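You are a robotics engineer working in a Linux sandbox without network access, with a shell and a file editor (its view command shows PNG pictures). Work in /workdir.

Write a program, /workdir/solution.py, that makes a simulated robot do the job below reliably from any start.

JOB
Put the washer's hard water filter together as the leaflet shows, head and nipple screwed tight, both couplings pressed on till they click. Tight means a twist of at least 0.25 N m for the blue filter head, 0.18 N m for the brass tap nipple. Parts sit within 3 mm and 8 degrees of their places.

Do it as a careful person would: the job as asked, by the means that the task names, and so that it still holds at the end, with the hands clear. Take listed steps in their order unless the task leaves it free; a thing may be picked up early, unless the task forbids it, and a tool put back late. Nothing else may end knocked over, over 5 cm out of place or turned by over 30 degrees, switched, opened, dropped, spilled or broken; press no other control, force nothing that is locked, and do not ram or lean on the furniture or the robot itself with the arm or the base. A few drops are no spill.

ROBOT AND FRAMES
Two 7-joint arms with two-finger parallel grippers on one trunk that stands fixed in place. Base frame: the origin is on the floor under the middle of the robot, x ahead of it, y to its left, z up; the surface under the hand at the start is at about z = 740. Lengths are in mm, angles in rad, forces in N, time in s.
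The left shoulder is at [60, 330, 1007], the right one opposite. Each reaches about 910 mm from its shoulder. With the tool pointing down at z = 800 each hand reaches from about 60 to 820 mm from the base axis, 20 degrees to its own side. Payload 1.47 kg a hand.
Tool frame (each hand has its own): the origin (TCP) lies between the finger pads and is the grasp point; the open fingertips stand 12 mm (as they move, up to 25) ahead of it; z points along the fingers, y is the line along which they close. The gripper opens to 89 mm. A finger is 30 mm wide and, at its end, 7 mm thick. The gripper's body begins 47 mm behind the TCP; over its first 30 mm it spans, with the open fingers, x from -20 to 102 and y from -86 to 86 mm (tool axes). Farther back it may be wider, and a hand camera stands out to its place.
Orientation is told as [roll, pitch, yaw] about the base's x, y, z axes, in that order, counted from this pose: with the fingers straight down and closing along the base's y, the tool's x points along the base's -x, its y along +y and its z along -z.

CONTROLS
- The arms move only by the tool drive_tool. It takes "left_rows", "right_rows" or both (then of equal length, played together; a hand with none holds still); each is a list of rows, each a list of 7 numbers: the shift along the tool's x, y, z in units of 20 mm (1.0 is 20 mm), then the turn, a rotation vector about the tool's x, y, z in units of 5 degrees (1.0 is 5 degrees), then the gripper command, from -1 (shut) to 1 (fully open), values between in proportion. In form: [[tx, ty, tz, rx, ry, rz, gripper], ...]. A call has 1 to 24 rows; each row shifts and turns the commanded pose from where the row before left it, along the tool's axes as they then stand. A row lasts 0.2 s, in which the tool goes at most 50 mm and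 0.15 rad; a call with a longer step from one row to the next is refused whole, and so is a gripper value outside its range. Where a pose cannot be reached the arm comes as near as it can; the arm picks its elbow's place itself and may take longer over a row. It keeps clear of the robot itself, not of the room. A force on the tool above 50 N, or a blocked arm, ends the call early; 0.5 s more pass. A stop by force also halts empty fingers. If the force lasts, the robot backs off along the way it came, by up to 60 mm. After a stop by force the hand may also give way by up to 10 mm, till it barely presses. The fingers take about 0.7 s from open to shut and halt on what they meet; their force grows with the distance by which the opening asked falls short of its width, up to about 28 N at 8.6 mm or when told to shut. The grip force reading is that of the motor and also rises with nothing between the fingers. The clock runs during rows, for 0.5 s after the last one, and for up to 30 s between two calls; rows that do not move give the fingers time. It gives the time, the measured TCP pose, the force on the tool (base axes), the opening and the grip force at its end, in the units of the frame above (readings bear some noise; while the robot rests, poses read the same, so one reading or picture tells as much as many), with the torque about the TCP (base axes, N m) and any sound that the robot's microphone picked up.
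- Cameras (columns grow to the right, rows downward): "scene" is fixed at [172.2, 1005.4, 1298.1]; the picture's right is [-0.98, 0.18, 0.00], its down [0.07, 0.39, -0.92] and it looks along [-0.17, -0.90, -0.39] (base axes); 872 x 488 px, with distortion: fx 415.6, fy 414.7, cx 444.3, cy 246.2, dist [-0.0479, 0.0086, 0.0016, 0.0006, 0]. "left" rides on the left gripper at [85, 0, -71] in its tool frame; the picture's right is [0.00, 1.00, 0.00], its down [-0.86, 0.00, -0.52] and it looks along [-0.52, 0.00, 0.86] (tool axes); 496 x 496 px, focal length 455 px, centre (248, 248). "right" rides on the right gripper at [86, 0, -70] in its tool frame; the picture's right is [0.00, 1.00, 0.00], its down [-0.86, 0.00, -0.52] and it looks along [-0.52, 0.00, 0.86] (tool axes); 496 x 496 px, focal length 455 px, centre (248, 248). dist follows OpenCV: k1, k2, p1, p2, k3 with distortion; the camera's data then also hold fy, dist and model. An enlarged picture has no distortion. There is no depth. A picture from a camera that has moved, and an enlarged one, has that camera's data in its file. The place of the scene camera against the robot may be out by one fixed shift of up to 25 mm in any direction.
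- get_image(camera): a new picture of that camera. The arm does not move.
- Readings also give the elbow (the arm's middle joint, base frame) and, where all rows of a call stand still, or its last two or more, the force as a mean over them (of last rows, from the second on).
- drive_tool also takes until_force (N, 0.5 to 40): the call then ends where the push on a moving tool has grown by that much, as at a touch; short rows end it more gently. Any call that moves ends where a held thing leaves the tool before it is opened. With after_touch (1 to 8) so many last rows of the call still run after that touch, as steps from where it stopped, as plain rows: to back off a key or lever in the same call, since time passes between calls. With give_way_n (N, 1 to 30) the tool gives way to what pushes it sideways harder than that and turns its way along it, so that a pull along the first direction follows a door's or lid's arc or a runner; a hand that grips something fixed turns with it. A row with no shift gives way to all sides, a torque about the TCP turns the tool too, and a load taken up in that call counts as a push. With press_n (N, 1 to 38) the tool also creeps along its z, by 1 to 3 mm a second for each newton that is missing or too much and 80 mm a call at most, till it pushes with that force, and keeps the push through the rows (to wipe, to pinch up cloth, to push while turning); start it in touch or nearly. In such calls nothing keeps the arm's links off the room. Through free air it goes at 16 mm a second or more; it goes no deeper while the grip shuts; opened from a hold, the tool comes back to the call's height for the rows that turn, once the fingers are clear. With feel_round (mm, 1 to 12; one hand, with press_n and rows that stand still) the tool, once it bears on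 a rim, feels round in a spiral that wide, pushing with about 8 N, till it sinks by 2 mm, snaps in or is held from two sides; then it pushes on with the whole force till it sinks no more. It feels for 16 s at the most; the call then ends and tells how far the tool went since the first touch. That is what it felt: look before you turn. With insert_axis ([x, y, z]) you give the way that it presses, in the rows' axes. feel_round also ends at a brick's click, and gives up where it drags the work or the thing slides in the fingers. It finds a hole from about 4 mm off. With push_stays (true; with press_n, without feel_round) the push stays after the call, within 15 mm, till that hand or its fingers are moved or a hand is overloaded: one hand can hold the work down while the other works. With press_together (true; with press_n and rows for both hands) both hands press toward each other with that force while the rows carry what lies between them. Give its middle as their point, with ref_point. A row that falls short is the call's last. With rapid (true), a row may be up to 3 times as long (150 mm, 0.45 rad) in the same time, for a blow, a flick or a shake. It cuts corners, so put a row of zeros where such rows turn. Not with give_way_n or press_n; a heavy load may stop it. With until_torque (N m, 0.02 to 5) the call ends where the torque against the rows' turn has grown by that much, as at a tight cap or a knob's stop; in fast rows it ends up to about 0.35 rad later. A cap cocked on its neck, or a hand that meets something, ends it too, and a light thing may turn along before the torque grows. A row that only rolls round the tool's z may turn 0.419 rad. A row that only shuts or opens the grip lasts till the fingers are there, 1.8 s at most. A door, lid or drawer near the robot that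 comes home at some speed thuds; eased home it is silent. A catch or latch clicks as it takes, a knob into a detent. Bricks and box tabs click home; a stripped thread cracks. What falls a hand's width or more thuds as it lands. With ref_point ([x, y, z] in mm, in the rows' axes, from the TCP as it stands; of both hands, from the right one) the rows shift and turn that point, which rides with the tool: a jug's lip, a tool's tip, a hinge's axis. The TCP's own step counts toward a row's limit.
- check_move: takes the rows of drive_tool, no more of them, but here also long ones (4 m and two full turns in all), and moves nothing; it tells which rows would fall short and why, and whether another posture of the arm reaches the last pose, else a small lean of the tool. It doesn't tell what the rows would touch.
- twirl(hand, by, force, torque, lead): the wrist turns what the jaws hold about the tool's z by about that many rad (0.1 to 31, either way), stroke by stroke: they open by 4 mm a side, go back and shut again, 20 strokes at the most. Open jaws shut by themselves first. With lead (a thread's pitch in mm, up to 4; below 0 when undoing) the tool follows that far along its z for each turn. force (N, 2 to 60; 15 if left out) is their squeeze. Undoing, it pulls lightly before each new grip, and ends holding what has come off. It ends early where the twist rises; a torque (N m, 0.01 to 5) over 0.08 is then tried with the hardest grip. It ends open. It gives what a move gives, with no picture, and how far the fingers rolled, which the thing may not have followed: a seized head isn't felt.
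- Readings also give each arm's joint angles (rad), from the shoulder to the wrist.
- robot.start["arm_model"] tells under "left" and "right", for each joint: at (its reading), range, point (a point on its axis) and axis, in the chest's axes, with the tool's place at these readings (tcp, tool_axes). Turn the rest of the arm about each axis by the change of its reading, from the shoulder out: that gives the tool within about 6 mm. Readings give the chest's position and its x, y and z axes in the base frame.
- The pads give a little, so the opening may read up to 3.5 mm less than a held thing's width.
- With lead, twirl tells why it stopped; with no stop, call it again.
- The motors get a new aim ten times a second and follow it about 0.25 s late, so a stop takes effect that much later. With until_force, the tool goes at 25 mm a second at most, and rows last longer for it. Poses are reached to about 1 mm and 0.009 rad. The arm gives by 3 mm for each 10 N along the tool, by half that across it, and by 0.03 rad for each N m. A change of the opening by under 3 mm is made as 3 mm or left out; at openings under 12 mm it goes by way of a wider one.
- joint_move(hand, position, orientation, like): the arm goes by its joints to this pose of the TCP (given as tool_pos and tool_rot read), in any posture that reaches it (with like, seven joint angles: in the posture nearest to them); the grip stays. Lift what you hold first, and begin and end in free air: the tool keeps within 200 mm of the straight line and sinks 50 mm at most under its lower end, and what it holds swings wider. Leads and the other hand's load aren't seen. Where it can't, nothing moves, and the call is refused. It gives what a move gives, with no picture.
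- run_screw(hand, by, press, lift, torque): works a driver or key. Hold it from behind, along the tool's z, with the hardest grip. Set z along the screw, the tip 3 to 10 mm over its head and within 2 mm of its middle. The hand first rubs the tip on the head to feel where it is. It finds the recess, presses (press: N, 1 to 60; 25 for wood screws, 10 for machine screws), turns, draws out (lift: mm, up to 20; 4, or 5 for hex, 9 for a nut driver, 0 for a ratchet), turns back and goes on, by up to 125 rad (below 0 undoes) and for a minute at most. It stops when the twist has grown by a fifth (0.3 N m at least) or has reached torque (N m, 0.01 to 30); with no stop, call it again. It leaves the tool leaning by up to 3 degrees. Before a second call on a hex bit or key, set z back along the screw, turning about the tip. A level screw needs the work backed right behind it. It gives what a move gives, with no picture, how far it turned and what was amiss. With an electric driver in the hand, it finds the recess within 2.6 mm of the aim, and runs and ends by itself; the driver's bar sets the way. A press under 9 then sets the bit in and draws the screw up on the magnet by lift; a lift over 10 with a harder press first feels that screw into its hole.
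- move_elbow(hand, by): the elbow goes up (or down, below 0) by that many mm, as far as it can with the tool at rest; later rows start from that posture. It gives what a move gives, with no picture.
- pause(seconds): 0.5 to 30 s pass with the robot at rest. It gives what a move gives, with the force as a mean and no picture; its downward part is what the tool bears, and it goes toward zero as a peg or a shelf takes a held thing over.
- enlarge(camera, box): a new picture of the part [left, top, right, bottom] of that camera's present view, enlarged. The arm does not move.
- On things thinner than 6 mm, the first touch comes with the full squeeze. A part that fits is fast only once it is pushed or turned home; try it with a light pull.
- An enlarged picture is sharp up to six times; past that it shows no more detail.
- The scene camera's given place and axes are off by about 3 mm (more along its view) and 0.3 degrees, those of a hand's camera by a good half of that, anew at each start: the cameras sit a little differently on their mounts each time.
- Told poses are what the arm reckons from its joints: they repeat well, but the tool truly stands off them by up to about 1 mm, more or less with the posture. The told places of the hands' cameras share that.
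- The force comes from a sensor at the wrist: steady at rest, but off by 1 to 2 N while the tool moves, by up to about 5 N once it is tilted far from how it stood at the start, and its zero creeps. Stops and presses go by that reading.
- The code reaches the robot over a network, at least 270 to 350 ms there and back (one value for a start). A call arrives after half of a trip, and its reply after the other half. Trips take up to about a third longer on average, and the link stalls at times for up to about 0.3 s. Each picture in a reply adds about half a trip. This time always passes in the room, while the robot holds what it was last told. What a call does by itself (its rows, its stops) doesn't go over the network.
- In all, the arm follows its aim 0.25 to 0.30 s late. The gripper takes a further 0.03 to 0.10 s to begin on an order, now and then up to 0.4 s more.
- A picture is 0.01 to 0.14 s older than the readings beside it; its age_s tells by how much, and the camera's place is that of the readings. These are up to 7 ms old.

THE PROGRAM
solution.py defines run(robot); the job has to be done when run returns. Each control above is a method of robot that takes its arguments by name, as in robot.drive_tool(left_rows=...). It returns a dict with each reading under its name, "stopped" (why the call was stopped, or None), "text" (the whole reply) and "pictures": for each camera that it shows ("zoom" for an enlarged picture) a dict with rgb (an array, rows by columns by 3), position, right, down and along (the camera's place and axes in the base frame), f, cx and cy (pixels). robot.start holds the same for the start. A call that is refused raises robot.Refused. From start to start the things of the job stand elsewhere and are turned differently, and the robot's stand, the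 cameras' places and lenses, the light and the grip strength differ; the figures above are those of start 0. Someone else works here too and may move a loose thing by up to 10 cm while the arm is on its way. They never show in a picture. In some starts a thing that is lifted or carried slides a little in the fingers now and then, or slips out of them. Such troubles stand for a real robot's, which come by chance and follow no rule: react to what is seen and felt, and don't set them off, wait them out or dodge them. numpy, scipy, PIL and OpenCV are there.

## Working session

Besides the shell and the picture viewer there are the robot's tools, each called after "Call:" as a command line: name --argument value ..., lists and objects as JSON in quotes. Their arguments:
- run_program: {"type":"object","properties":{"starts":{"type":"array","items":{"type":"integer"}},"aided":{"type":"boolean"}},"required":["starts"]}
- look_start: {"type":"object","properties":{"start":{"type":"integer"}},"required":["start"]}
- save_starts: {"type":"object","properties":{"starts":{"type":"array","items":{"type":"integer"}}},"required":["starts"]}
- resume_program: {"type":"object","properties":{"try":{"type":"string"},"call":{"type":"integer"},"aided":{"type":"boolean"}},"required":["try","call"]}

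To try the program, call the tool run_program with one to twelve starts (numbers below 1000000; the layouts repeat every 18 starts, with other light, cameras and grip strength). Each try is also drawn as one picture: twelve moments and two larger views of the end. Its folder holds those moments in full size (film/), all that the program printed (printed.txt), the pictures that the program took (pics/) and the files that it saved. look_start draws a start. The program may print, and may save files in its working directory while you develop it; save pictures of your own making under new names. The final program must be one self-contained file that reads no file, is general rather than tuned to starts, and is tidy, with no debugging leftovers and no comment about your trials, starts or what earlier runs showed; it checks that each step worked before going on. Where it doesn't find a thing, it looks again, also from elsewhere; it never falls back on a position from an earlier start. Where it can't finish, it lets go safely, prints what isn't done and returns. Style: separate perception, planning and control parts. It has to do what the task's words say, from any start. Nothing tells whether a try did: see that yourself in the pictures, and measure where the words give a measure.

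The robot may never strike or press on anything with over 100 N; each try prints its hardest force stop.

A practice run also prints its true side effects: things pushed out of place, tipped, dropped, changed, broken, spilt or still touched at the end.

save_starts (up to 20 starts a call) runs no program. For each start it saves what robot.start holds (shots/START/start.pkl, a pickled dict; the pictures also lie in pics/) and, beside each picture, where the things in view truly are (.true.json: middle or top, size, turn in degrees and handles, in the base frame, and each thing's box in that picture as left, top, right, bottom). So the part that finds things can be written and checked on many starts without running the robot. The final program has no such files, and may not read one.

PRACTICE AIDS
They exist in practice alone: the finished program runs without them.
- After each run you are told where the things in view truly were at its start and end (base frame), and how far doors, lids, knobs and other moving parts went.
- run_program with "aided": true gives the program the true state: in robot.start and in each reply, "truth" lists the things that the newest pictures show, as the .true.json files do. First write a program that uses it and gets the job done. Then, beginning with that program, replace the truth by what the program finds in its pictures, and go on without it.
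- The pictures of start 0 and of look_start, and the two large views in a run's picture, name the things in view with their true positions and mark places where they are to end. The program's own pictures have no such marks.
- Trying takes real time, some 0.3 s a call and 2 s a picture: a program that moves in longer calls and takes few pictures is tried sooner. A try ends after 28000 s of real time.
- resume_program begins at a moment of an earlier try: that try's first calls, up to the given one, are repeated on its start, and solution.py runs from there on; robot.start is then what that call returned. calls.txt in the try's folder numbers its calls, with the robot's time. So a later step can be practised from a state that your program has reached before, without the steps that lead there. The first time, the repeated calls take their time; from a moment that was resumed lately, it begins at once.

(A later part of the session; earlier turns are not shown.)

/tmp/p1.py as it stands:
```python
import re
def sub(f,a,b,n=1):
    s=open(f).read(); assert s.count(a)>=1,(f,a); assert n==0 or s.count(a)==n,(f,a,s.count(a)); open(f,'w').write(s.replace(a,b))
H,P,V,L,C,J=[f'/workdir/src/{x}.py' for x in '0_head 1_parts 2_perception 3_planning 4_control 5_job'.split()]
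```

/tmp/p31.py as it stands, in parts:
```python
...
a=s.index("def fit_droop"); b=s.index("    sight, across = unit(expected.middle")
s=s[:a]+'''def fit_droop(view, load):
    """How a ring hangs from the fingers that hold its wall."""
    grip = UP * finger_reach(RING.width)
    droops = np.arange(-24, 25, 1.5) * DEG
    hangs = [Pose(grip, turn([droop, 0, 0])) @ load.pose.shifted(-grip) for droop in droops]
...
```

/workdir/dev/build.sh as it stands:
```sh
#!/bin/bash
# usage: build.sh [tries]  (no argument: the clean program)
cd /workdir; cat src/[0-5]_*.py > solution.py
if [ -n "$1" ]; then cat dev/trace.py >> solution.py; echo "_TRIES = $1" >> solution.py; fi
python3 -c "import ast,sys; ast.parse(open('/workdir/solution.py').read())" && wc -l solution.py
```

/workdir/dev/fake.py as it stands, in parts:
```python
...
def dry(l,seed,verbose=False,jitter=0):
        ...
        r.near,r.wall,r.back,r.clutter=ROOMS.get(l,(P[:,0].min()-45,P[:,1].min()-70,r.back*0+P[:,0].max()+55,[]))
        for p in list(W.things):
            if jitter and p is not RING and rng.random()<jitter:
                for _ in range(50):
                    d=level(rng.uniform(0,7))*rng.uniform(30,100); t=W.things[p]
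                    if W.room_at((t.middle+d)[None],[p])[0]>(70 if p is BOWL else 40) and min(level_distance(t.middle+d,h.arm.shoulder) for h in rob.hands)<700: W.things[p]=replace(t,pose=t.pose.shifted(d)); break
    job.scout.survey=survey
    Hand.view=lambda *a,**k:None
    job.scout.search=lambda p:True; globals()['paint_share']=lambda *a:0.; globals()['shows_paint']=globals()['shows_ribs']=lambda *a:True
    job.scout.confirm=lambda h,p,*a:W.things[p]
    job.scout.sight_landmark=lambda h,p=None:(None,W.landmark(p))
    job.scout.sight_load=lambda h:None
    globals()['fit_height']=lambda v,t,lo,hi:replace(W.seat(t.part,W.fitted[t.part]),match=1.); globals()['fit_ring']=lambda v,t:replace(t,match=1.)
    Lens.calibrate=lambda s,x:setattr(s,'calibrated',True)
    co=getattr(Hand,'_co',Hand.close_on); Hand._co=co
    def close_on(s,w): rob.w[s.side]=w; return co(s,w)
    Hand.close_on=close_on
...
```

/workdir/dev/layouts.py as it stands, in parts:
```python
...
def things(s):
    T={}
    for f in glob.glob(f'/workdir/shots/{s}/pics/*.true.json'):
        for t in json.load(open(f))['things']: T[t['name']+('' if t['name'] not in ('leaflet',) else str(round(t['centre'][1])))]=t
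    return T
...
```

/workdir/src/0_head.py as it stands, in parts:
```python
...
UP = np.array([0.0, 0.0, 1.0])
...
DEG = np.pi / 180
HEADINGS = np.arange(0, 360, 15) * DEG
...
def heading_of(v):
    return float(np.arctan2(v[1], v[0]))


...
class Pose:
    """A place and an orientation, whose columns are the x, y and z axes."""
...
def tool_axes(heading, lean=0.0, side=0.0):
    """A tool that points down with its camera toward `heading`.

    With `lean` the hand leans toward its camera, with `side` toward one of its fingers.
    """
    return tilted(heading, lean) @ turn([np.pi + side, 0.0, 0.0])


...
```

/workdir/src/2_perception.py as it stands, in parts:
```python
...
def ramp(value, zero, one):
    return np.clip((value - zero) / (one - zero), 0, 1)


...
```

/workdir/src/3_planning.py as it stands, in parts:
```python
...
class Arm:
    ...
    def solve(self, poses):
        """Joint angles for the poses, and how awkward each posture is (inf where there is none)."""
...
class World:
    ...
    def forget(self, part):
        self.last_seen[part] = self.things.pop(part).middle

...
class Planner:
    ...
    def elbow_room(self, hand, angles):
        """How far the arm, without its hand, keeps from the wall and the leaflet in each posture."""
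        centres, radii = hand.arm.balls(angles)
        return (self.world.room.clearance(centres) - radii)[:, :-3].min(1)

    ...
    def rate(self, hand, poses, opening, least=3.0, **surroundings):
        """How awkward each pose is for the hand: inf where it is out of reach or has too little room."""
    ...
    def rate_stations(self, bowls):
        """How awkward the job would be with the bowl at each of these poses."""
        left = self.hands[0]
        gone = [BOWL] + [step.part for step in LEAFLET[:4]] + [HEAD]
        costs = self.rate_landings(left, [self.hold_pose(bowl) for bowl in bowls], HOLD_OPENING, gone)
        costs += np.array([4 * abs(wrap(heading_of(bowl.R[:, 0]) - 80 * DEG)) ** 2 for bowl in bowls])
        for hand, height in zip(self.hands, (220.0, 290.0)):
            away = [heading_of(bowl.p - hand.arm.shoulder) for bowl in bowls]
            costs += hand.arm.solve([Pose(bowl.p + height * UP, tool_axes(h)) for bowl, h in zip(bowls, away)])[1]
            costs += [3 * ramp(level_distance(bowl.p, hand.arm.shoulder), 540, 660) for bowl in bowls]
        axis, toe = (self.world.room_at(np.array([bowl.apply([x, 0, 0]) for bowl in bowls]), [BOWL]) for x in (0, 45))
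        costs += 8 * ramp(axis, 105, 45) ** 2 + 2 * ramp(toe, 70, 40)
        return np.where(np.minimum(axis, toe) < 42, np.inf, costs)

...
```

```bash
cd /workdir; grep -A1 "^3 " /tmp/f2.txt | cut -c1-400; cat > /tmp/t3.py <<'E'
exec(open('/workdir/dev/fake.py').read().split("if __name__")[0])
job=dry(3,6,jitter=0.5); W=job.world
for p,t in W.things.items(): print(p.name,t.middle,round(t.heading/DEG))
print(W.room.near,W.room.wall,W.room.back.min(),W.station,W.fitted)
E
python3 /tmp/t3.py | cut -c1-300
```

```text
3 FAIL 1s jm12 room0 st[ 380. -200.]55 bowl:r0/7 
   Trying again: no way to look at the bowl from both sides. | Trying again: no way to look at the bowl from both sides. | Trying again: no way to look at the bowl from both sides. | Trying again: no way to look at the bowl from both sides. | Trying again: no way to look at the bowl from both sides. | Trying again: no way to look at the bowl from both sides. | Giving up: too many tries. | Not fitt
3 FAIL 1s jm12 room0 st[ 380. -200.]55 bowl:r0/7 
   Trying again: no way to look at the bowl from both sides. | Trying again: no way to look at the bowl from both sides. | Trying again: no way to look at the bowl from both sides. | Trying again: no way to look at the bowl from both sides. | Trying again: no way to look at the bowl from both sides.
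filter bowl [ 380. -200.  791.] 55
steel strainer [614. -96. 746.] 0
white cartridge [421. 139. 758.] 0
green divider [458.  62. 746.] 0
orange cartridge [580. 227. 753.] 0
sealing ring [571.  31. 756.] 0
screen washer [ 445. -314.  747.] 0
filter head [466. -86. 756.] 0
tap nipple [ 616. -211.  754.] -61
yellow coupling [ 438. -383.  752.] 65
grey coupling [ 641. -360.  752.] -136
277.5 -492.5 690.0 [ 412. -154.  760.] {}
```

```bash
cd /workdir; cat >> /tmp/t3.py <<'E'
P=job.planner
for h in P.hands:
  print(h.side,h.lens.calibrated)
  for xy in ([380,-200],[400,-200],[360,-140],[340,-100],[330,0]):
    for H in (110,35):
        poses=[Pose(np.array([*xy,740+98.8+3+16+H]),tool_axes(a)) for a in HEADINGS[::2]]
        q,c=h.arm.solve(poses); print(xy,H,P.rate(h,poses,89,10.).round(),P.elbow_room(h,q).round()[:1],q[0].round(2).tolist())
E
python3 /tmp/t3.py | tail -22 | cut -c1-300
```

```text
left False
[380, -200] 110 [ 2.  2.  2.  3. inf  3.  2.  2. inf  2.  2.  2.] [240.] [1.03, 0.53, 0.0, 1.32, 0.0, 1.29, 1.03]
[380, -200] 35 [ 4.  4.  4.  4. inf  4.  4.  4.  4.  4.  4.  4.] [240.] [1.03, 0.57, 0.0, 1.47, 0.0, 1.1, 1.03]
[400, -200] 110 [ 1.  1.  1.  1. inf  2.  1.  2.  3.  1.  1.  1.] [240.] [1.0, 0.57, 0.0, 1.25, 0.0, 1.32, 1.0]
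[400, -200] 35 [ 2.  2.  1.  2. inf  2.  1.  1.  1.  2.  2.  2.] [240.] [1.0, 0.61, 0.0, 1.41, 0.0, 1.13, 1.0]
[360, -140] 110 [ 0.  0.  0.  0. inf  1.  0.  0.  0.  0.  0.  0.] [300.] [1.0, 0.29, 0.0, 1.67, 0.0, 1.18, 1.0]
[360, -140] 35 [ 0.  0.  0.  0. inf  1.  0.  0.  0.  0.  0.  0.] [300.] [1.0, 0.36, 0.0, 1.79, 0.0, 0.99, 1.0]
[340, -100] 110 [ 0.  0.  0.  0. inf  1.  0.  0.  0.  0.  0.  0.] [340.] [0.99, 0.14, 0.0, 1.86, 0.0, 1.13, 0.99]
[340, -100] 35 [ 0.  0.  0.  0. inf  1.  0.  0.  0.  0.  0.  0.] [340.] [0.99, 0.22, 0.0, 1.99, 0.0, 0.93, 0.99]
[330, 0] 110 [ 0.  0.  0.  0. inf  1.  0.  0.  0.  0.  0.  0.] [440.] [0.88, -0.14, 0.0, 2.19, 0.0, 1.09, 0.88]
[330, 0] 35 [ 0.  0.  0.  0. inf  1.  0.  0.  0.  0.  0.  0.] [440.] [0.88, -0.05, 0.0, 2.32, 0.0, 0.87, 0.88]
right False
[380, -200] 110 [inf inf inf inf inf inf inf inf inf inf inf inf] [2.] [0.39, -0.42, 0.0, 2.45, -0.0, 1.12, 0.39]
[380, -200] 35 [ 0.  0.  0.  0.  0.  0.  1. inf  0.  0.  0.  0.] [14.] [0.39, -0.32, 0.0, 2.59, -0.0, 0.87, 0.39]
[400, -200] 110 [ 0.  0.  0.  0.  0.  0.  1. inf  0.  0.  0.  0.] [10.] [0.37, -0.35, 0.0, 2.39, -0.0, 1.1, 0.37]
[400, -200] 35 [ 0.  0.  0.  0.  0.  0.  1. inf  0.  0.  0.  0.] [21.] [0.37, -0.25, 0.0, 2.53, -0.0, 0.86, 0.37]
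[360, -140] 110 [inf inf inf inf inf inf inf inf inf inf inf inf] [2.] [0.56, -0.39, 0.0, 2.42, -0.0, 1.11, 0.56]
[360, -140] 35 [ 0.  0.  0.  0.  0.  0.  0. inf  1.  0.  0.  0.] [19.] [0.56, -0.28, 0.0, 2.56, -0.0, 0.86, 0.56]
[340, -100] 110 [ 1.  1.  1.  1.  1.  1.  1. inf  2.  1.  1.  1.] [6.] [0.69, -0.36, 0.0, 2.4, -0.0, 1.1, 0.69]
[340, -100] 35 [ 0.  0.  0.  0.  0.  0.  0. inf  1.  0.  0.  0.] [25.] [0.69, -0.26, 0.0, 2.54, -0.0, 0.86, 0.69]
[330, 0] 110 [ 0.  0.  0.  0.  0.  0.  0.  1. inf  0.  0.  0.] [59.] [0.89, -0.14, 0.0, 2.19, -0.0, 1.09, 0.89]
[330, 0] 35 [ 0.  0.  0.  0.  0.  0.  0.  1. inf  0.  0.  0.] [81.] [0.89, -0.05, 0.0, 2.32, -0.0, 0.87, 0.89]
```

```bash
cd /workdir; python3 - <<'E'
exec(open('/tmp/p1.py').read())
sub(L,'''            away = [heading_of(bowl.p - hand.arm.shoulder) for bowl in bowls]
            costs += hand.arm.solve([Pose(bowl.p + height * UP, tool_axes(h)) for bowl, h in zip(bowls, away)])[1]
''','''            over = [Pose(bowl.p + height * UP, tool_axes(heading_of(bowl.p - hand.arm.shoulder))) for bowl in bowls]
            angles, awkward = hand.arm.solve(over)
            costs += awkward + 15 * ramp(self.elbow_room(hand, angles), 12, -8)
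''')
E
(python3 dev/fake.py "range(18)" 7 0.6 > /tmp/f1.txt 2>&1 &) ; python3 dev/fake.py "[3,3]+list(range(16))" 6 0.5 > /tmp/f2.txt 2>&1; sleep 10; cat /tmp/f1.txt /tmp/f2.txt | awk '/^ /{print substr($0,1,250); next}{printf "%s %s %s %s%s%s; ", $1,$2,$5,$6,$7,$8}' | sed 's/bowl:[a-z0-9/]*//g'; echo; awk 'length>120' src/*.py
```

```text
0 OK room7 st[500.40.]75; 1 OK room7 st[420.-40.]75; 2 OK room7 st[440.120.]75; 3 OK room6 st[380.-40.]75; 4 OK room7 st[540.60.]75; 5 OK room7 st[520.-20.]75; 6 OK room7 st[480.120.]75; 7 OK room7 st[520.-100.]55; 8 OK room6 st[500.-80.]75; 9 OK room7 st[380.180.]75; 10 OK room7 st[420.140.]95; 11 OK room7 st[420.40.]75; 12 OK room7 st[440.140.]75; Traceback (most last): ;   File "/workdir/dev/fake.py", line 76, in <module>
    if all(n in truth(l) for n in TN): dry(l,int(sys.argv[2]) if len(sys.argv)>2 else 0,jitter=float(sys.argv[3]) if len(sys.argv)>3 else 0)
                                       ~~~^^^^^^^^^^^^^^^^^^^^^^^^^^^^^^^^^^^^^^^^^^^^^^^^^^^^^^^^^^^^^^^^^^^^^^^^^^^^^^^^^^^^^^^^^^^^^^^^^^
  File "/workdir/dev/fake.py", line 70, in dry
    with contextlib.redirect_stdout(o): job.run()
                                        ~~~~~~~^^
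  File "/workdir/src/5_job.py", line 164, in run
    self.persist(self.fit, step)
    ~~~~~~~~~~~~^^^^^^^^^^^^^^^^
  File "/workdir/src/5_job.py", line 27, in persist
    return action(*arguments)
  File "/workdir/src/5_job.py", line 153, in fit
    self.worker.seat(self.fetch(step), step)
                     ~~~~~~~~~~^^^^^^
  File "/workdir/src/5_job.py", line 88, in fetch
    thing = self.scout.locate(step.part)
  File "/workdir/src/4_control.py", line 308, in locate
    return self.world.things[part]
           ~~~~~~~~~~~~~~~~~^^^^^^
KeyError: Part(name='yellow object at0x7fb3296d3850>,key_paint=5,; 3 OK room6 st[360.-40.]55; 3 OK room6 st[360.-40.]55; 0 OK room7 st[400.140.]75; 1 OK room7 st[420.-20.]75; 2 OK room7 st[440.120.]75; 3 OK room6 st[360.-40.]55; 4 OK room7 st[540.100.]75; 5 OK room6 st[520.20.]75; 6 OK room7 st[480.140.]75; 7 OK room6 st[500.-100.]75; 8 OK room6 st[480.-100.]75; 9 OK room7 st[380.180.]75; 10 OK room7 st[560.60.]55; 11 OK room7 st[420.20.]75; 12 OK room7 st[440.140.]75; 13 OK room8 st[400.120.]75; 14 OK room7 st[400.100.]75; 15 OK room7 st[440.80.]75; 
```

```bash
cd /workdir; python3 - <<'E'
s=open('/workdir/dev/fake.py').read()
s=s.replace("job.scout.search=lambda p:True;","MEM={}; fg=W.forget\n    def forget(p): MEM[p]=W.things[p]; fg(p)\n    W.forget=forget; job.scout.search=lambda p:bool(p in W.things or W.things.update({p:MEM[p]}) or 1);")
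open('/workdir/dev/fake.py','w').write(s)
E
cat > /tmp/t3.py <<'E'
exec(open('/workdir/dev/fake.py').read().split("if __name__")[0])
job=dry(13,7,jitter=0.6); W=job.world
for p,t in W.things.items(): print(p.name,t.middle,round(t.heading/DEG))
print(W.room.near,W.room.wall,W.room.back.min(),W.station,W.last_seen)
E
python3 /tmp/t3.py | cut -c1-600
```

```text
13 OK  7s jm85 room8 st[400. 120.]75 bowl:r0/5 stee:l0/0 whit:r0/0 gree:r0/3 oran:l0/0 seal:l0/0 head:l0/1 scre:r0/0 tap:r45/5 tap:r0/3 yell:r0/35 yell:r40/7 yell:r0/2 grey:r25/6 grey:r12/15 
   Trying again: no way to handle the yellow coupling. | Trying again: no way to handle the yellow coupling. | The filter is put together. | 
filter bowl [400. 120. 791.] 75
277.5 -542.5 700.0 [414. 174. 760.] {Part(name='steel strainer', shape=<__main__.Solid object at 0x7fda44327620>, key_paint=7, width=18.0, tips=5.5, girth=38.0, lies_at=(), lands_at=(3.141592653589793,), reversible=False): array([692., 128., 746.]), Part(name='white cartridge', shape=<__main__.Solid object at 0x7fda44167390>, key_paint=6, width=37.0, tips=22.0, girth=37.0, lies_at=(1.5707963267948966,), lands_at=(), reversible=True): array([524.,  90., 758.]), Part(name='green divider', shape=<__main__.Solid object at 0x7fda44167610>, key_paint=1, width=18.0, tips=5.5, girth=38.0, lies_at=(), 
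```

```bash
cd /workdir; cp -r src bak/src_064; dev/build.sh; cp solution.py bak/solution_clean_e.py; python3 -m pyflakes solution.py 2>&1 | head; dev/build.sh 12
```

```text
2556 solution.py
python3.13: No module named pyflakes
2691 solution.py
```

Call:
run_program --starts '[336,337,338,339,340,341,342,343,344,345,346,347]'

```text
start 336: the program ran to its end; ended at 1135 s after 515 calls; force stops 0; side effects: none; picture: runs/064_start336/film.png
truly, at the start (base frame, mm): clear filter bowl middle [508.0, -300.0, 791.0], turned 99.0 degrees; steel strainer middle [556.0, 55.0, 746.0], turned -25.0 degrees; white pleated cartridge middle [455.0, 23.0, 758.0], turned 173.0 degrees; green divider middle [439.0, -47.0, 746.0], turned -24.0 degrees; orange descaler cartridge middle [659.0, -246.0, 753.0], turned 178.0 degrees; black sealing ring middle [558.0, -87.0, 755.0], turned -94.0 degrees; red screen washer middle [376.0, -409.0, 747.0], turned -71.0 degrees; blue filter head middle [488.0, -448.0, 755.0], turned -47.0 degrees; brass tap nipple middle [609.0, -510.0, 754.0], turned 134.0 degrees; yellow hose coupling middle [519.0, -174.0, 752.0], turned 111.0 degrees; grey hose coupling middle [433.0, -114.0, 752.0], turned -65.0 degrees; wooden ring rest middle [558.0, -87.0, 746.0], turned -94.0 degrees; leaflet middle [810.0, -171.0, 873.0], turned -90.0 degrees
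truly, at the end (base frame, mm): clear filter bowl middle [448.0, 157.0, 791.0], turned 76.0 degrees; steel strainer middle [442.0, 138.0, 758.0], turned -17.0 degrees; white pleated cartridge middle [443.0, 138.0, 782.0], turned 172.0 degrees; green divider middle [443.0, 138.0, 806.0], turned -13.0 degrees; orange descaler cartridge middle [443.0, 139.0, 825.0], turned -179.0 degrees; black sealing ring middle [443.0, 138.0, 828.0], turned -97.0 degrees; yellow hose coupling middle [443.0, 138.0, 898.0], turned -77.0 degrees; grey hose coupling middle [456.0, 192.0, 775.0], turned -11.0 degrees
Trying again: the filter bowl is not where it was.
Trying again: the filter bowl has slipped.
Trying again: the grey coupling has slipped.
Trying again: the grey coupling has slipped.
The filter is put together.

start 337: the program ran to its end; ended at 978 s after 445 calls; force stops 0; side effects: none; picture: runs/064_start337/film.png
truly, at the start (base frame, mm): clear filter bowl middle [562.0, -154.0, 791.0], turned 52.0 degrees; steel strainer middle [626.0, 74.0, 746.0], turned 143.0 degrees; white pleated cartridge middle [524.0, 90.0, 758.0], turned -138.0 degrees; green divider middle [354.0, 16.0, 746.0], turned 86.0 degrees; orange descaler cartridge middle [349.0, -229.0, 753.0], turned 37.0 degrees; black sealing ring middle [554.0, -28.0, 755.0], turned -115.0 degrees; red screen washer middle [564.0, -266.0, 747.0], turned 65.0 degrees; blue filter head middle [396.0, -52.0, 755.0], turned -176.0 degrees; brass tap nipple middle [480.0, -402.0, 754.0], turned 15.0 degrees; yellow hose coupling middle [685.0, -410.0, 752.0], turned 24.0 degrees; grey hose coupling middle [580.0, -358.0, 752.0], turned -119.0 degrees; wooden ring rest middle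 [554.0, -28.0, 746.0], turned -115.0 degrees
truly, at the end (base frame, mm): clear filter bowl middle [410.0, 138.0, 791.0], turned 79.0 degrees; steel strainer middle [406.0, 118.0, 758.0], turned 161.0 degrees; white pleated cartridge middle [407.0, 119.0, 782.0], turned -147.0 degrees; green divider middle [407.0, 119.0, 806.0], turned 96.0 degrees; orange descaler cartridge middle [406.0, 119.0, 825.0], turned 40.0 degrees; black sealing ring middle [407.0, 119.0, 828.0], turned -113.0 degrees; blue filter head middle [407.0, 119.0, 846.0], turned 175.0 degrees; brass tap nipple middle [407.0, 119.0, 872.0], turned 84.0 degrees; yellow hose coupling middle [407.0, 119.0, 898.0], turned -70.0 degrees; grey hose coupling middle [418.0, 173.0, 775.0], turned -56.0 degrees
Trying again: the yellow coupling has slipped.
The filter is put together.

start 338: the program ran to its end; ended at 965 s after 426 calls; force stops 0; side effects: none; picture: runs/064_start338/film.png
truly, at the start (base frame, mm): clear filter bowl middle [363.0, -96.0, 791.0], turned -15.0 degrees; steel strainer middle [439.0, -242.0, 746.0], turned -74.0 degrees; white pleated cartridge middle [355.0, -5.0, 758.0], turned 7.0 degrees; green divider middle [508.0, -163.0, 746.0], turned -20.0 degrees; orange descaler cartridge middle [482.0, -54.0, 753.0], turned -169.0 degrees; black sealing ring middle [630.0, 86.0, 755.0], turned -117.0 degrees; red screen washer middle [582.0, -204.0, 747.0], turned -148.0 degrees; blue filter head middle [627.0, -280.0, 755.0], turned -86.0 degrees; brass tap nipple middle [608.0, -106.0, 754.0], turned -15.0 degrees; yellow hose coupling middle [335.0, -396.0, 752.0], turned -118.0 degrees; grey hose coupling middle [370.0, -199.0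, 752.0], turned 150.0 degrees; wooden ring rest middle [630.0, 86.0, 746.0], turned -117.0 degrees; leaflet middle [811.0, -72.0, 873.0], turned -94.0 degrees
truly, at the end (base frame, mm): clear filter bowl middle [446.0, 94.0, 791.0], turned 74.0 degrees; steel strainer middle [441.0, 75.0, 758.0], turned -74.0 degrees; white pleated cartridge middle [440.0, 75.0, 782.0], turned 2.0 degrees; green divider middle [440.0, 75.0, 806.0], turned -14.0 degrees; orange descaler cartridge middle [440.0, 75.0, 825.0], turned -171.0 degrees; black sealing ring middle [441.0, 75.0, 828.0], turned -114.0 degrees; blue filter head middle [441.0, 75.0, 846.0], turned -98.0 degrees; brass tap nipple middle [441.0, 75.0, 872.0], turned -97.0 degrees; yellow hose coupling middle [441.0, 75.0, 898.0], turned -77.0 degrees; grey hose coupling middle [456.0, 129.0, 775.0], turned -5.0 degrees
The filter is put together.

start 339: the program ran to its end; ended at 957 s after 427 calls; force stops 0; side effects: none; picture: runs/064_start339/film.png
truly, at the start (base frame, mm): clear filter bowl middle [563.0, -153.0, 791.0], turned 83.0 degrees; steel strainer middle [388.0, -145.0, 746.0], turned 91.0 degrees; white pleated cartridge middle [531.0, 224.0, 758.0], turned 39.0 degrees; green divider middle [407.0, -210.0, 746.0], turned -133.0 degrees; orange descaler cartridge middle [652.0, -81.0, 753.0], turned -39.0 degrees; black sealing ring middle [646.0, 10.0, 755.0], turned -61.0 degrees; red screen washer middle [510.0, -366.0, 747.0], turned 88.0 degrees; blue filter head middle [425.0, -47.0, 755.0], turned -168.0 degrees; brass tap nipple middle [640.0, -240.0, 754.0], turned -24.0 degrees; yellow hose coupling middle [506.0, -305.0, 752.0], turned -113.0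 degrees; grey hose coupling middle [645.0, -316.0, 752.0], turned -40.0 degrees; wooden ring rest middle [646.0, 10.0, 746.0], turned -61.0 degrees
truly, at the end (base frame, mm): clear filter bowl middle [449.0, 101.0, 791.0], turned 74.0 degrees; steel strainer middle [443.0, 83.0, 758.0], turned 85.0 degrees; white pleated cartridge middle [443.0, 83.0, 782.0], turned 42.0 degrees; green divider middle [443.0, 83.0, 806.0], turned -137.0 degrees; orange descaler cartridge middle [443.0, 82.0, 825.0], turned -41.0 degrees; black sealing ring middle [443.0, 82.0, 828.0], turned -60.0 degrees; blue filter head middle [443.0, 82.0, 846.0], turned -178.0 degrees; grey hose coupling middle [459.0, 136.0, 775.0], turned 0.0 degrees
The filter is put together.

start 340: the program ran to its end; ended at 993 s after 453 calls; force stops 0; side effects: none; picture: runs/064_start340/film.png
truly, at the start (base frame, mm): clear filter bowl middle [569.0, -373.0, 791.0], turned -110.0 degrees; steel strainer middle [373.0, -199.0, 746.0], turned 130.0 degrees; white pleated cartridge middle [378.0, 74.0, 758.0], turned -22.0 degrees; green divider middle [295.0, -79.0, 746.0], turned -161.0 degrees; orange descaler cartridge middle [486.0, -158.0, 753.0], turned -66.0 degrees; black sealing ring middle [480.0, 33.0, 755.0], turned -94.0 degrees; red screen washer middle [356.0, -317.0, 747.0], turned -84.0 degrees; blue filter head middle [421.0, -69.0, 755.0], turned 68.0 degrees; brass tap nipple middle [282.0, -387.0, 754.0], turned -13.0 degrees; yellow hose coupling middle [440.0, -272.0, 752.0], turned -65.0 degrees; grey hose coupling middle [528.0, -52.0, 752.0], turned -144.0 degrees; wooden ring rest middle [480.0, 33.0, 746.0], turned -94.0 degrees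; leaflet middle [795.0, -67.0, 873.0], turned -77.0 degrees
truly, at the end (base frame, mm): clear filter bowl middle [370.0, 200.0, 791.0], turned 76.0 degrees; steel strainer middle [365.0, 181.0, 758.0], turned 108.0 degrees; white pleated cartridge middle [366.0, 180.0, 782.0], turned 3.0 degrees; green divider middle [365.0, 180.0, 806.0], turned -157.0 degrees; orange descaler cartridge middle [366.0, 180.0, 825.0], turned -67.0 degrees; black sealing ring middle [365.0, 180.0, 828.0], turned -108.0 degrees; blue filter head middle [365.0, 181.0, 846.0], turned 55.0 degrees; brass tap nipple middle [365.0, 181.0, 872.0], turned 132.0 degrees; yellow hose coupling middle [365.0, 181.0, 898.0], turned 58.0 degrees; grey hose coupling middle [379.0, 235.0, 775.0], turned -27.0 degrees; white guide roller middle [540.0, 520.0, 748.0], turned -90.0 degrees; white guide roller middle [540.0, 470.0, 748.0], turned -90.0 degrees; white guide roller middle [540.0, 420.0, 748.0], turned -90.0 degrees
The filter is put together.

start 341: the program ran to its end; ended at 889 s after 389 calls; force stops 0; side effects: none; picture: runs/064_start341/film.png
truly, at the start (base frame, mm): clear filter bowl middle [402.0, -53.0, 791.0], turned -22.0 degrees; steel strainer middle [407.0, -203.0, 746.0], turned -70.0 degrees; white pleated cartridge middle [397.0, 179.0, 758.0], turned 128.0 degrees; green divider middle [495.0, 106.0, 746.0], turned 16.0 degrees; orange descaler cartridge middle [634.0, -99.0, 753.0], turned -28.0 degrees; black sealing ring middle [583.0, 34.0, 755.0], turned -98.0 degrees; red screen washer middle [604.0, -272.0, 747.0], turned -65.0 degrees; blue filter head middle [527.0, -402.0, 755.0], turned 49.0 degrees; brass tap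 nipple middle [476.0, -263.0, 754.0], turned -26.0 degrees; yellow hose coupling middle [557.0, -186.0, 752.0], turned 151.0 degrees; grey hose coupling middle [556.0, -114.0, 752.0], turned -76.0 degrees; wooden ring rest middle [583.0, 34.0, 746.0], turned -98.0 degrees; leaflet middle [780.0, -45.0, 873.0], turned -88.0 degrees
truly, at the end (base frame, mm): clear filter bowl middle [448.0, -21.0, 791.0], turned 76.0 degrees; steel strainer middle [443.0, -40.0, 758.0], turned -62.0 degrees; white pleated cartridge middle [443.0, -40.0, 782.0], turned 133.0 degrees; green divider middle [443.0, -40.0, 806.0], turned 15.0 degrees; orange descaler cartridge middle [443.0, -40.0, 825.0], turned -31.0 degrees; black sealing ring middle [443.0, -39.0, 828.0], turned -102.0 degrees; blue filter head middle [443.0, -40.0, 846.0], turned 38.0 degrees; brass tap nipple middle [443.0, -40.0, 872.0], turned 108.0 degrees; yellow hose coupling middle [443.0, -40.0, 898.0], turned 90.0 degrees; grey hose coupling middle [456.0, 14.0, 775.0], turned 151.0 degrees
The filter is put together.

start 342: the program ran to its end; ended at 928 s after 406 calls; force stops 0; side effects: none; picture: runs/064_start342/film.png
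truly, at the start (base frame, mm): clear filter bowl middle [519.0, -184.0, 791.0], turned 158.0 degrees; steel strainer middle [378.0, -144.0, 746.0], turned 96.0 degrees; white pleated cartridge middle [436.0, -304.0, 758.0], turned -18.0 degrees; green divider middle [726.0, 39.0, 746.0], turned 150.0 degrees; orange descaler cartridge middle [394.0, 39.0, 753.0], turned -152.0 degrees; black sealing ring middle [543.0, -73.0, 755.0], turned -83.0 degrees; red screen washer middle [549.0, -495.0, 747.0], turned 160.0 degrees; blue filter head middle [634.0, -202.0, 755.0], turned -14.0 degrees; brass tap nipple middle [356.0, -380.0, 754.0], turned 145.0 degrees; yellow hose coupling middle [373.0, -299.0, 752.0], turned -140.0 degrees; grey hose coupling middle [439.0, -394.0, 752.0], turned -134.0 degrees; wooden ring rest middle [543.0, -73.0, 746.0], turned -83.0 degrees
truly, at the end (base frame, mm): clear filter bowl middle [510.0, 75.0, 791.0], turned 73.0 degrees; steel strainer middle [503.0, 56.0, 758.0], turned 78.0 degrees; white pleated cartridge middle [503.0, 56.0, 782.0], turned -12.0 degrees; green divider middle [504.0, 56.0, 806.0], turned 149.0 degrees; orange descaler cartridge middle [504.0, 56.0, 825.0], turned -162.0 degrees; black sealing ring middle [504.0, 56.0, 828.0], turned -82.0 degrees; blue filter head middle [504.0, 56.0, 846.0], turned -25.0 degrees; yellow hose coupling middle [504.0, 56.0, 898.0], turned 102.0 degrees; grey hose coupling middle [521.0, 109.0, 775.0], turned -77.0 degrees
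The filter is put together.

start 343: the program ran to its end; ended at 902 s after 391 calls; force stops 0; side effects: none; picture: runs/064_start343/film.png
truly, at the start (base frame, mm): clear filter bowl middle [410.0, -29.0, 791.0], turned 119.0 degrees; steel strainer middle [657.0, -140.0, 746.0], turned -144.0 degrees; white pleated cartridge middle [466.0, 210.0, 758.0], turned -83.0 degrees; green divider middle [405.0, -309.0, 746.0], turned -61.0 degrees; orange descaler cartridge middle [448.0, 105.0, 753.0], turned 14.0 degrees; black sealing ring middle [554.0, 54.0, 755.0], turned -90.0 degrees; red screen washer middle [561.0, -92.0, 747.0], turned -81.0 degrees; blue filter head middle [521.0, -156.0, 755.0], turned -173.0 degrees; brass tap nipple middle [390.0, -167.0, 754.0], turned -122.0 degrees; yellow hose coupling middle [489.0, -326.0, 752.0], turned -106.0 degrees; grey hose coupling middle [615.0, -241.0, 752.0], turned -144.0 degrees; wooden ring rest middle [554.0, 54.0, 746.0], turned -90.0 degrees; white guide roller middle [590.0, 420.0, 748.0], turned -90.0 degrees; white guide roller middle [590.0, 470.0, 748.0], turned -90.0 degrees
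truly, at the end (base frame, mm): clear filter bowl middle [427.0, -24.0, 791.0], turned 75.0 degrees; steel strainer middle [422.0, -43.0, 758.0], turned -135.0 degrees; white pleated cartridge middle [422.0, -43.0, 782.0], turned -87.0 degrees; green divider middle [422.0, -43.0, 806.0], turned -62.0 degrees; orange descaler cartridge middle [422.0, -43.0, 825.0], turned 15.0 degrees; black sealing ring middle [422.0, -43.0, 828.0], turned -92.0 degrees; red screen washer middle [422.0, -42.0, 857.0], turned -78.0 degrees; blue filter head middle [422.0, -43.0, 846.0], turned -179.0 degrees; brass tap nipple middle [422.0, -43.0, 872.0], turned 45.0 degrees; grey hose coupling middle [437.0, 11.0, 775.0], turned 180.0 degrees
The filter is put together.

start 344: the program ran to its end; ended at 827 s after 367 calls; force stops 0; side effects: none; picture: runs/064_start344/film.png
truly, at the start (base frame, mm): clear filter bowl middle [487.0, -245.0, 791.0], turned -97.0 degrees; steel strainer middle [621.0, -30.0, 746.0], turned 12.0 degrees; white pleated cartridge middle [395.0, 6.0, 758.0], turned 134.0 degrees; green divider middle [518.0, 36.0, 746.0], turned 99.0 degrees; orange descaler cartridge middle [634.0, 185.0, 753.0], turned 106.0 degrees; black sealing ring middle [610.0, 77.0, 755.0], turned -82.0 degrees; red screen washer middle [549.0, -69.0, 747.0], turned -42.0 degrees; blue filter head middle [678.0, -250.0, 755.0], turned -15.0 degrees; brass tap nipple middle [679.0, -73.0, 754.0], turned 85.0 degrees; yellow hose coupling middle [501.0, -346.0, 752.0], turned 24.0 degrees; grey hose coupling middle [394.0, -89.0, 752.0], turned 152.0 degrees; wooden ring rest middle [610.0, 77.0, 746.0], turned -82.0 degrees
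truly, at the end (base frame, mm): clear filter bowl middle [445.0, 136.0, 791.0], turned 73.0 degrees; steel strainer middle [440.0, 117.0, 758.0], turned 19.0 degrees; white pleated cartridge middle [439.0, 117.0, 782.0], turned 130.0 degrees; green divider middle [439.0, 117.0, 806.0], turned 105.0 degrees; orange descaler cartridge middle [439.0, 118.0, 825.0], turned 101.0 degrees; black sealing ring middle [438.0, 117.0, 828.0], turned -84.0 degrees; red screen washer middle [439.0, 117.0, 857.0], turned -47.0 degrees; blue filter head middle [439.0, 117.0, 846.0], turned -26.0 degrees; brass tap nipple middle [439.0, 117.0, 872.0], turned -133.0 degrees; yellow hose coupling middle [439.0, 117.0, 898.0], turned 87.0 degrees; grey hose coupling middle [455.0, 171.0, 775.0], turned 149.0 degrees
The filter is put together.

start 345: the program ran to its end; ended at 893 s after 396 calls; force stops 0; side effects: none; picture: runs/064_start345/film.png
truly, at the start (base frame, mm): clear filter bowl middle [427.0, -189.0, 791.0], turned 178.0 degrees; steel strainer middle [597.0, -159.0, 746.0], turned -6.0 degrees; white pleated cartridge middle [421.0, 139.0, 758.0], turned 92.0 degrees; green divider middle [458.0, 62.0, 746.0], turned -132.0 degrees; orange descaler cartridge middle [541.0, 236.0, 753.0], turned -10.0 degrees; black sealing ring middle [571.0, 31.0, 755.0], turned -74.0 degrees; red screen washer middle [475.0, -271.0, 747.0], turned -19.0 degrees; blue filter head middle [404.0, -81.0, 755.0], turned -97.0 degrees; brass tap nipple middle [616.0, -211.0, 754.0], turned 177.0 degrees; yellow hose coupling middle [438.0, -383.0, 752.0], turned 170.0 degrees; grey hose coupling middle [586.0, -359.0, 752.0], turned -152.0 degrees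; wooden ring rest middle [571.0, 31.0, 746.0], turned -74.0 degrees; leaflet middle [825.0, -19.0, 873.0], turned -70.0 degrees
truly, at the end (base frame, mm): clear filter bowl middle [363.0, 35.0, 791.0], turned 75.0 degrees; steel strainer middle [359.0, 15.0, 758.0], turned 5.0 degrees; white pleated cartridge middle [359.0, 16.0, 782.0], turned 87.0 degrees; green divider middle [358.0, 16.0, 806.0], turned -131.0 degrees; orange descaler cartridge middle [359.0, 15.0, 825.0], turned -13.0 degrees; black sealing ring middle [358.0, 15.0, 828.0], turned -75.0 degrees; blue filter head middle [358.0, 16.0, 846.0], turned -111.0 degrees; brass tap nipple middle [358.0, 16.0, 872.0], turned 16.0 degrees; yellow hose coupling middle [358.0, 16.0, 898.0], turned 46.0 degrees; grey hose coupling middle [373.0, 70.0, 775.0], turned 31.0 degrees
The filter is put together.

start 346: the program ran to its end; ended at 979 s after 434 calls; force stops 0; side effects: none; picture: runs/064_start346/film.png
truly, at the start (base frame, mm): clear filter bowl middle [603.0, -294.0, 791.0], turned -89.0 degrees; steel strainer middle [609.0, -168.0, 746.0], turned 10.0 degrees; white pleated cartridge middle [487.0, -291.0, 758.0], turned -59.0 degrees; green divider middle [670.0, -219.0, 746.0], turned -1.0 degrees; orange descaler cartridge middle [504.0, -207.0, 753.0], turned 176.0 degrees; black sealing ring middle [652.0, -2.0, 755.0], turned -69.0 degrees; red screen washer middle [693.0, -492.0, 747.0], turned 164.0 degrees; blue filter head middle [510.0, -437.0, 755.0], turned 42.0 degrees; brass tap nipple middle [755.0, -292.0, 754.0], turned -52.0 degrees; yellow hose coupling middle [476.0, -42.0, 752.0], turned 95.0 degrees; grey hose coupling middle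 [517.0, -141.0, 752.0], turned -164.0 degrees; wooden ring rest middle [652.0, -2.0, 746.0], turned -69.0 degrees
truly, at the end (base frame, mm): clear filter bowl middle [525.0, 78.0, 791.0], turned 74.0 degrees; steel strainer middle [519.0, 58.0, 758.0], turned 1.0 degrees; white pleated cartridge middle [519.0, 59.0, 782.0], turned -63.0 degrees; green divider middle [519.0, 59.0, 806.0], turned -4.0 degrees; orange descaler cartridge middle [519.0, 59.0, 825.0], turned 177.0 degrees; black sealing ring middle [519.0, 58.0, 828.0], turned -63.0 degrees; yellow hose coupling middle [519.0, 58.0, 898.0], turned 85.0 degrees; grey hose coupling middle [535.0, 112.0, 775.0], turned -107.0 degrees
The filter is put together.

start 347: the program ran to its end; ended at 1033 s after 461 calls; force stops 0; side effects: none; picture: runs/064_start347/film.png
truly, at the start (base frame, mm): clear filter bowl middle [700.0, -211.0, 791.0], turned -115.0 degrees; steel strainer middle [650.0, 156.0, 746.0], turned -124.0 degrees; white pleated cartridge middle [703.0, 90.0, 758.0], turned 7.0 degrees; green divider middle [539.0, -118.0, 746.0], turned -80.0 degrees; orange descaler cartridge middle [646.0, 245.0, 753.0], turned -144.0 degrees; black sealing ring middle [754.0, -6.0, 755.0], turned -72.0 degrees; red screen washer middle [563.0, -385.0, 747.0], turned 87.0 degrees; blue filter head middle [615.0, -41.0, 755.0], turned 134.0 degrees; brass tap nipple middle [500.0, -218.0, 754.0], turned 157.0 degrees; yellow hose coupling middle [605.0, -133.0, 752.0], turned -81.0 degrees; grey hose coupling middle [603.0, -428.0, 752.0], turned -145.0 degrees
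truly, at the end (base frame, mm): clear filter bowl middle [524.0, 60.0, 791.0], turned 74.0 degrees; steel strainer middle [518.0, 40.0, 758.0], turned -148.0 degrees; white pleated cartridge middle [518.0, 40.0, 782.0], turned 2.0 degrees; green divider middle [518.0, 40.0, 806.0], turned -89.0 degrees; orange descaler cartridge middle [518.0, 40.0, 825.0], turned -149.0 degrees; black sealing ring middle [518.0, 42.0, 828.0], turned -74.0 degrees; blue filter head middle [518.0, 41.0, 846.0], turned 125.0 degrees; brass tap nipple middle [518.0, 41.0, 872.0], turned -177.0 degrees; yellow hose coupling middle [518.0, 41.0, 898.0], turned 103.0 degrees; grey hose coupling middle [534.0, 95.0, 775.0], turned 75.0 degrees
Trying again: the tap nipple has slipped.
Trying again: the grey coupling is not where it was.
The filter is put together.
```

```bash
cd /workdir; for d in runs/064_start*; do echo "$d leant:$(grep -c 'leant\|hardest\|blocked' $d/log.txt) tight:$(grep -c 'rose to the torque' $d/log.txt) click:$(grep -ci 'click\|snap' $d/log.txt) thud:$(grep -ci 'thud\|crack' $d/log.txt) refused:$(grep -c REFUSED $d/log.txt) peerF:$(grep -c 'PEER.*(np.False\|PEER.*(False' $d/log.txt) $(grep 'fit_height' $d/log.txt | sed -E 's/.*p[0-9]+ [a-z]+ ([a-z]+) m([0-9.]+) at \[ *[-0-9.]+ +[-0-9.]+ +([0-9.]+) *\] tilt ([0-9.]+).*/\1:\3/' | tr '\n' ' ')"; done; grep -hi "thud\|crack" runs/064*/log.txt | cut -c1-250; grep -n "TROUBLE" -B3 runs/064_start336/log.txt | cut -c1-200
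python3 - <<'E'
from PIL import Image
import glob
ims=[]
for d in sorted(glob.glob('/workdir/runs/064_start*')):
    f=sorted(glob.glob(d+'/pics/*_zoom.png'))
    ims.append(Image.open(f[-2]).convert('RGB').resize((330,330)))
S=Image.new('RGB',(1320,990))
for i,im in enumerate(ims): S.paste(im,(i%4*330,i//4*330))
S.save('/tmp/a.png')
E
```

```text
runs/064_start336 leant:0 tight:2 click:2 thud:0 refused:4 peerF:0 head:855.4 head:845.8 nipple:877.5 nipple:872.3 coupling:897.6 coupling:776. 
runs/064_start337 leant:0 tight:2 click:2 thud:0 refused:9 peerF:0 head:853.7 head:845.6 nipple:877.4 nipple:871.2 coupling:897.7 coupling:775.6 
runs/064_start338 leant:0 tight:2 click:2 thud:0 refused:10 peerF:0 head:855.3 head:845.6 nipple:877.6 nipple:872. coupling:898.3 coupling:775.5 
runs/064_start339 leant:0 tight:2 click:2 thud:1 refused:11 peerF:0 head:855.4 head:845.9 nipple:877.8 nipple:872.4 coupling:898.1 coupling:775.8 
runs/064_start340 leant:0 tight:2 click:2 thud:0 refused:2 peerF:0 head:855.1 head:845.5 nipple:877.5 nipple:871.6 coupling:898.5 coupling:775.9 
runs/064_start341 leant:0 tight:2 click:2 thud:0 refused:3 peerF:0 head:854. head:846.6 nipple:877.4 nipple:872.3 coupling:898. coupling:775.6 
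runs/064_start342 leant:0 tight:2 click:2 thud:0 refused:4 peerF:0 head:855. head:846.5 nipple:877.2 nipple:872. coupling:897.7 coupling:776.2 
runs/064_start343 leant:0 tight:2 click:2 thud:1 refused:2 peerF:0 head:854.2 head:845. nipple:877.4 nipple:872. coupling:897.8 coupling:775.3 
runs/064_start344 leant:0 tight:2 click:2 thud:1 refused:0 peerF:0 head:856. head:846.1 nipple:878.1 nipple:872.6 coupling:898.3 coupling:776.4 
runs/064_start345 leant:0 tight:2 click:2 thud:0 refused:7 peerF:0 head:855.1 head:845.1 nipple:876.8 nipple:871.6 coupling:897.4 coupling:775.5 
runs/064_start346 leant:0 tight:2 click:2 thud:0 refused:1 peerF:0 head:854.4 head:847.1 nipple:877.5 nipple:872.6 coupling:897.3 coupling:774.2 
runs/064_start347 leant:0 tight:2 click:2 thud:2 refused:12 peerF:0 head:855.8 head:845.2 nipple:877.6 nipple:871.9 coupling:898.2 coupling:775. 
  75  138.8     L rows1 g30 [441.6, 82.0, 867.9] h-74 l0 F [0.5, 0.3, 0.3] T [-0.04, 0.08, 0.01] o 29.5 heard: thud
  66  123.6     R rows1 g30 [418.6, -40.5, 868.0] h30 l0 F [0.1, 0.2, 0.2] T [-0.01, 0.02, 0.0] o 30.0 heard: thud
  63  109.2     R rows1 g30 [439.5, 120.4, 867.7] h-31 l0 F [0.0, -0.5, 0.4] T [0.07, -0.01, 0.0] o 29.6 heard: thud
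  77  139.7     L rows1 g30 [518.8, 41.5, 867.8] h106 l0 F [0.4, 0.3, 0.1] T [-0.05, 0.06, 0.0] o 30.0 heard: thud
 260  555.8     R joint [487.4, -214.2, 874.7] h-23 l50 dq0.09 F [-0.3, -0.7, -0.7] T [0.05, -0.08, 0.13] o 16.5 heard: thud | stopped (right hand): the held thing left the tool; the commanded pose is now the measured one
30-  30   58.1     R rows1 g79 [512.8, -260.8, 1171.1] h165 l7 F [0.1, 0.0, 0.3] T [-0.01, 0.0, 0.01] o 78.7 
31-  31   62.1     R joint [509.9, -317.9, 910.8] h15 l0 dq0.03 F [0.1, 0.2, 0.2] T [-0.03, 0.02, 0.01] o 78.7 
32-  32   62.1   recheck p22 filter bowl m0.02 at [ 509.8 -318.2  791. ] tilt 0.0 h103 moved [-0.2  0.  -0. ] 
33:  32   62.1 TROUBLE Trouble the filter bowl is not where it was
--
46-  42   84.9     R rows10 g79 f5 [587.1, -326.5, 836.1] h14 l0 F [-0.1, -0.4, 0.3] T [0.05, 0.0, 0.01] o 78.7 
47-  43   86.5     R rows1 g44 [587.2, -326.4, 836.2] h14 l0 F [0.0, -0.2, 0.7] T [0.09, 0.0, 0.01] o 54.7 
48-  44   88.3     R rows3 g44 [587.0, -326.8, 864.6] h14 l0 F [0.5, -1.4, 2.0] T [-0.03, -0.02, 0.01] o 44.2 stopped in row 3 (right hand): the held thing left the tool; the commanded pose is now the
49:  44   88.3 TROUBLE Trouble the filter bowl has slipped
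--
481- 406  939.5 SET_DOWN right grey coupling@[ 500.  -200.   765.5] t14 h120 
482- 406  939.5 REFUSED joint_move right [ 509.  -215.6  835. ] [  0.   56.2 -60. ] [-0.1  0.6  0.   1.8  0.7  1.5 -2.6] it found no way there; nothing moved
483- 407  942.4     R joint [443.7, -126.5, 806.0] h5 l22 dq2.76 F [0.9, 0.3, 2.0] T [0.05, 0.0, 0.01] o 15.7 stopped (right hand): the held thing left the tool; the commanded pose is now the measured
484: 407  942.4 TROUBLE Trouble the grey coupling has slipped
--
505- 424  974.9     L joint [345.7, -36.4, 924.7] h-147 l25 dq0.04 F [-0.4, -1.3, -2.0] T [0.23, -0.12, 0.07] o 27.2 
506- 425  978.2     L joint [456.2, -31.2, 798.3] h-150 l63 dq0.05 F [3.4, 1.7, 2.7] T [0.02, -0.04, -0.05] o 21.8 
507- 426  978.9     L rows13 g15 f3.5 [455.9, -31.2, 798.2] h-150 l63 F [3.2, 1.4, 2.4] T [0.01, -0.02, -0.09] o 15.7 stopped in row 1 (left hand): the held thing left the tool; the commanded pose is 
508: 426  978.9 TROUBLE Trouble the grey coupling has slipped
```

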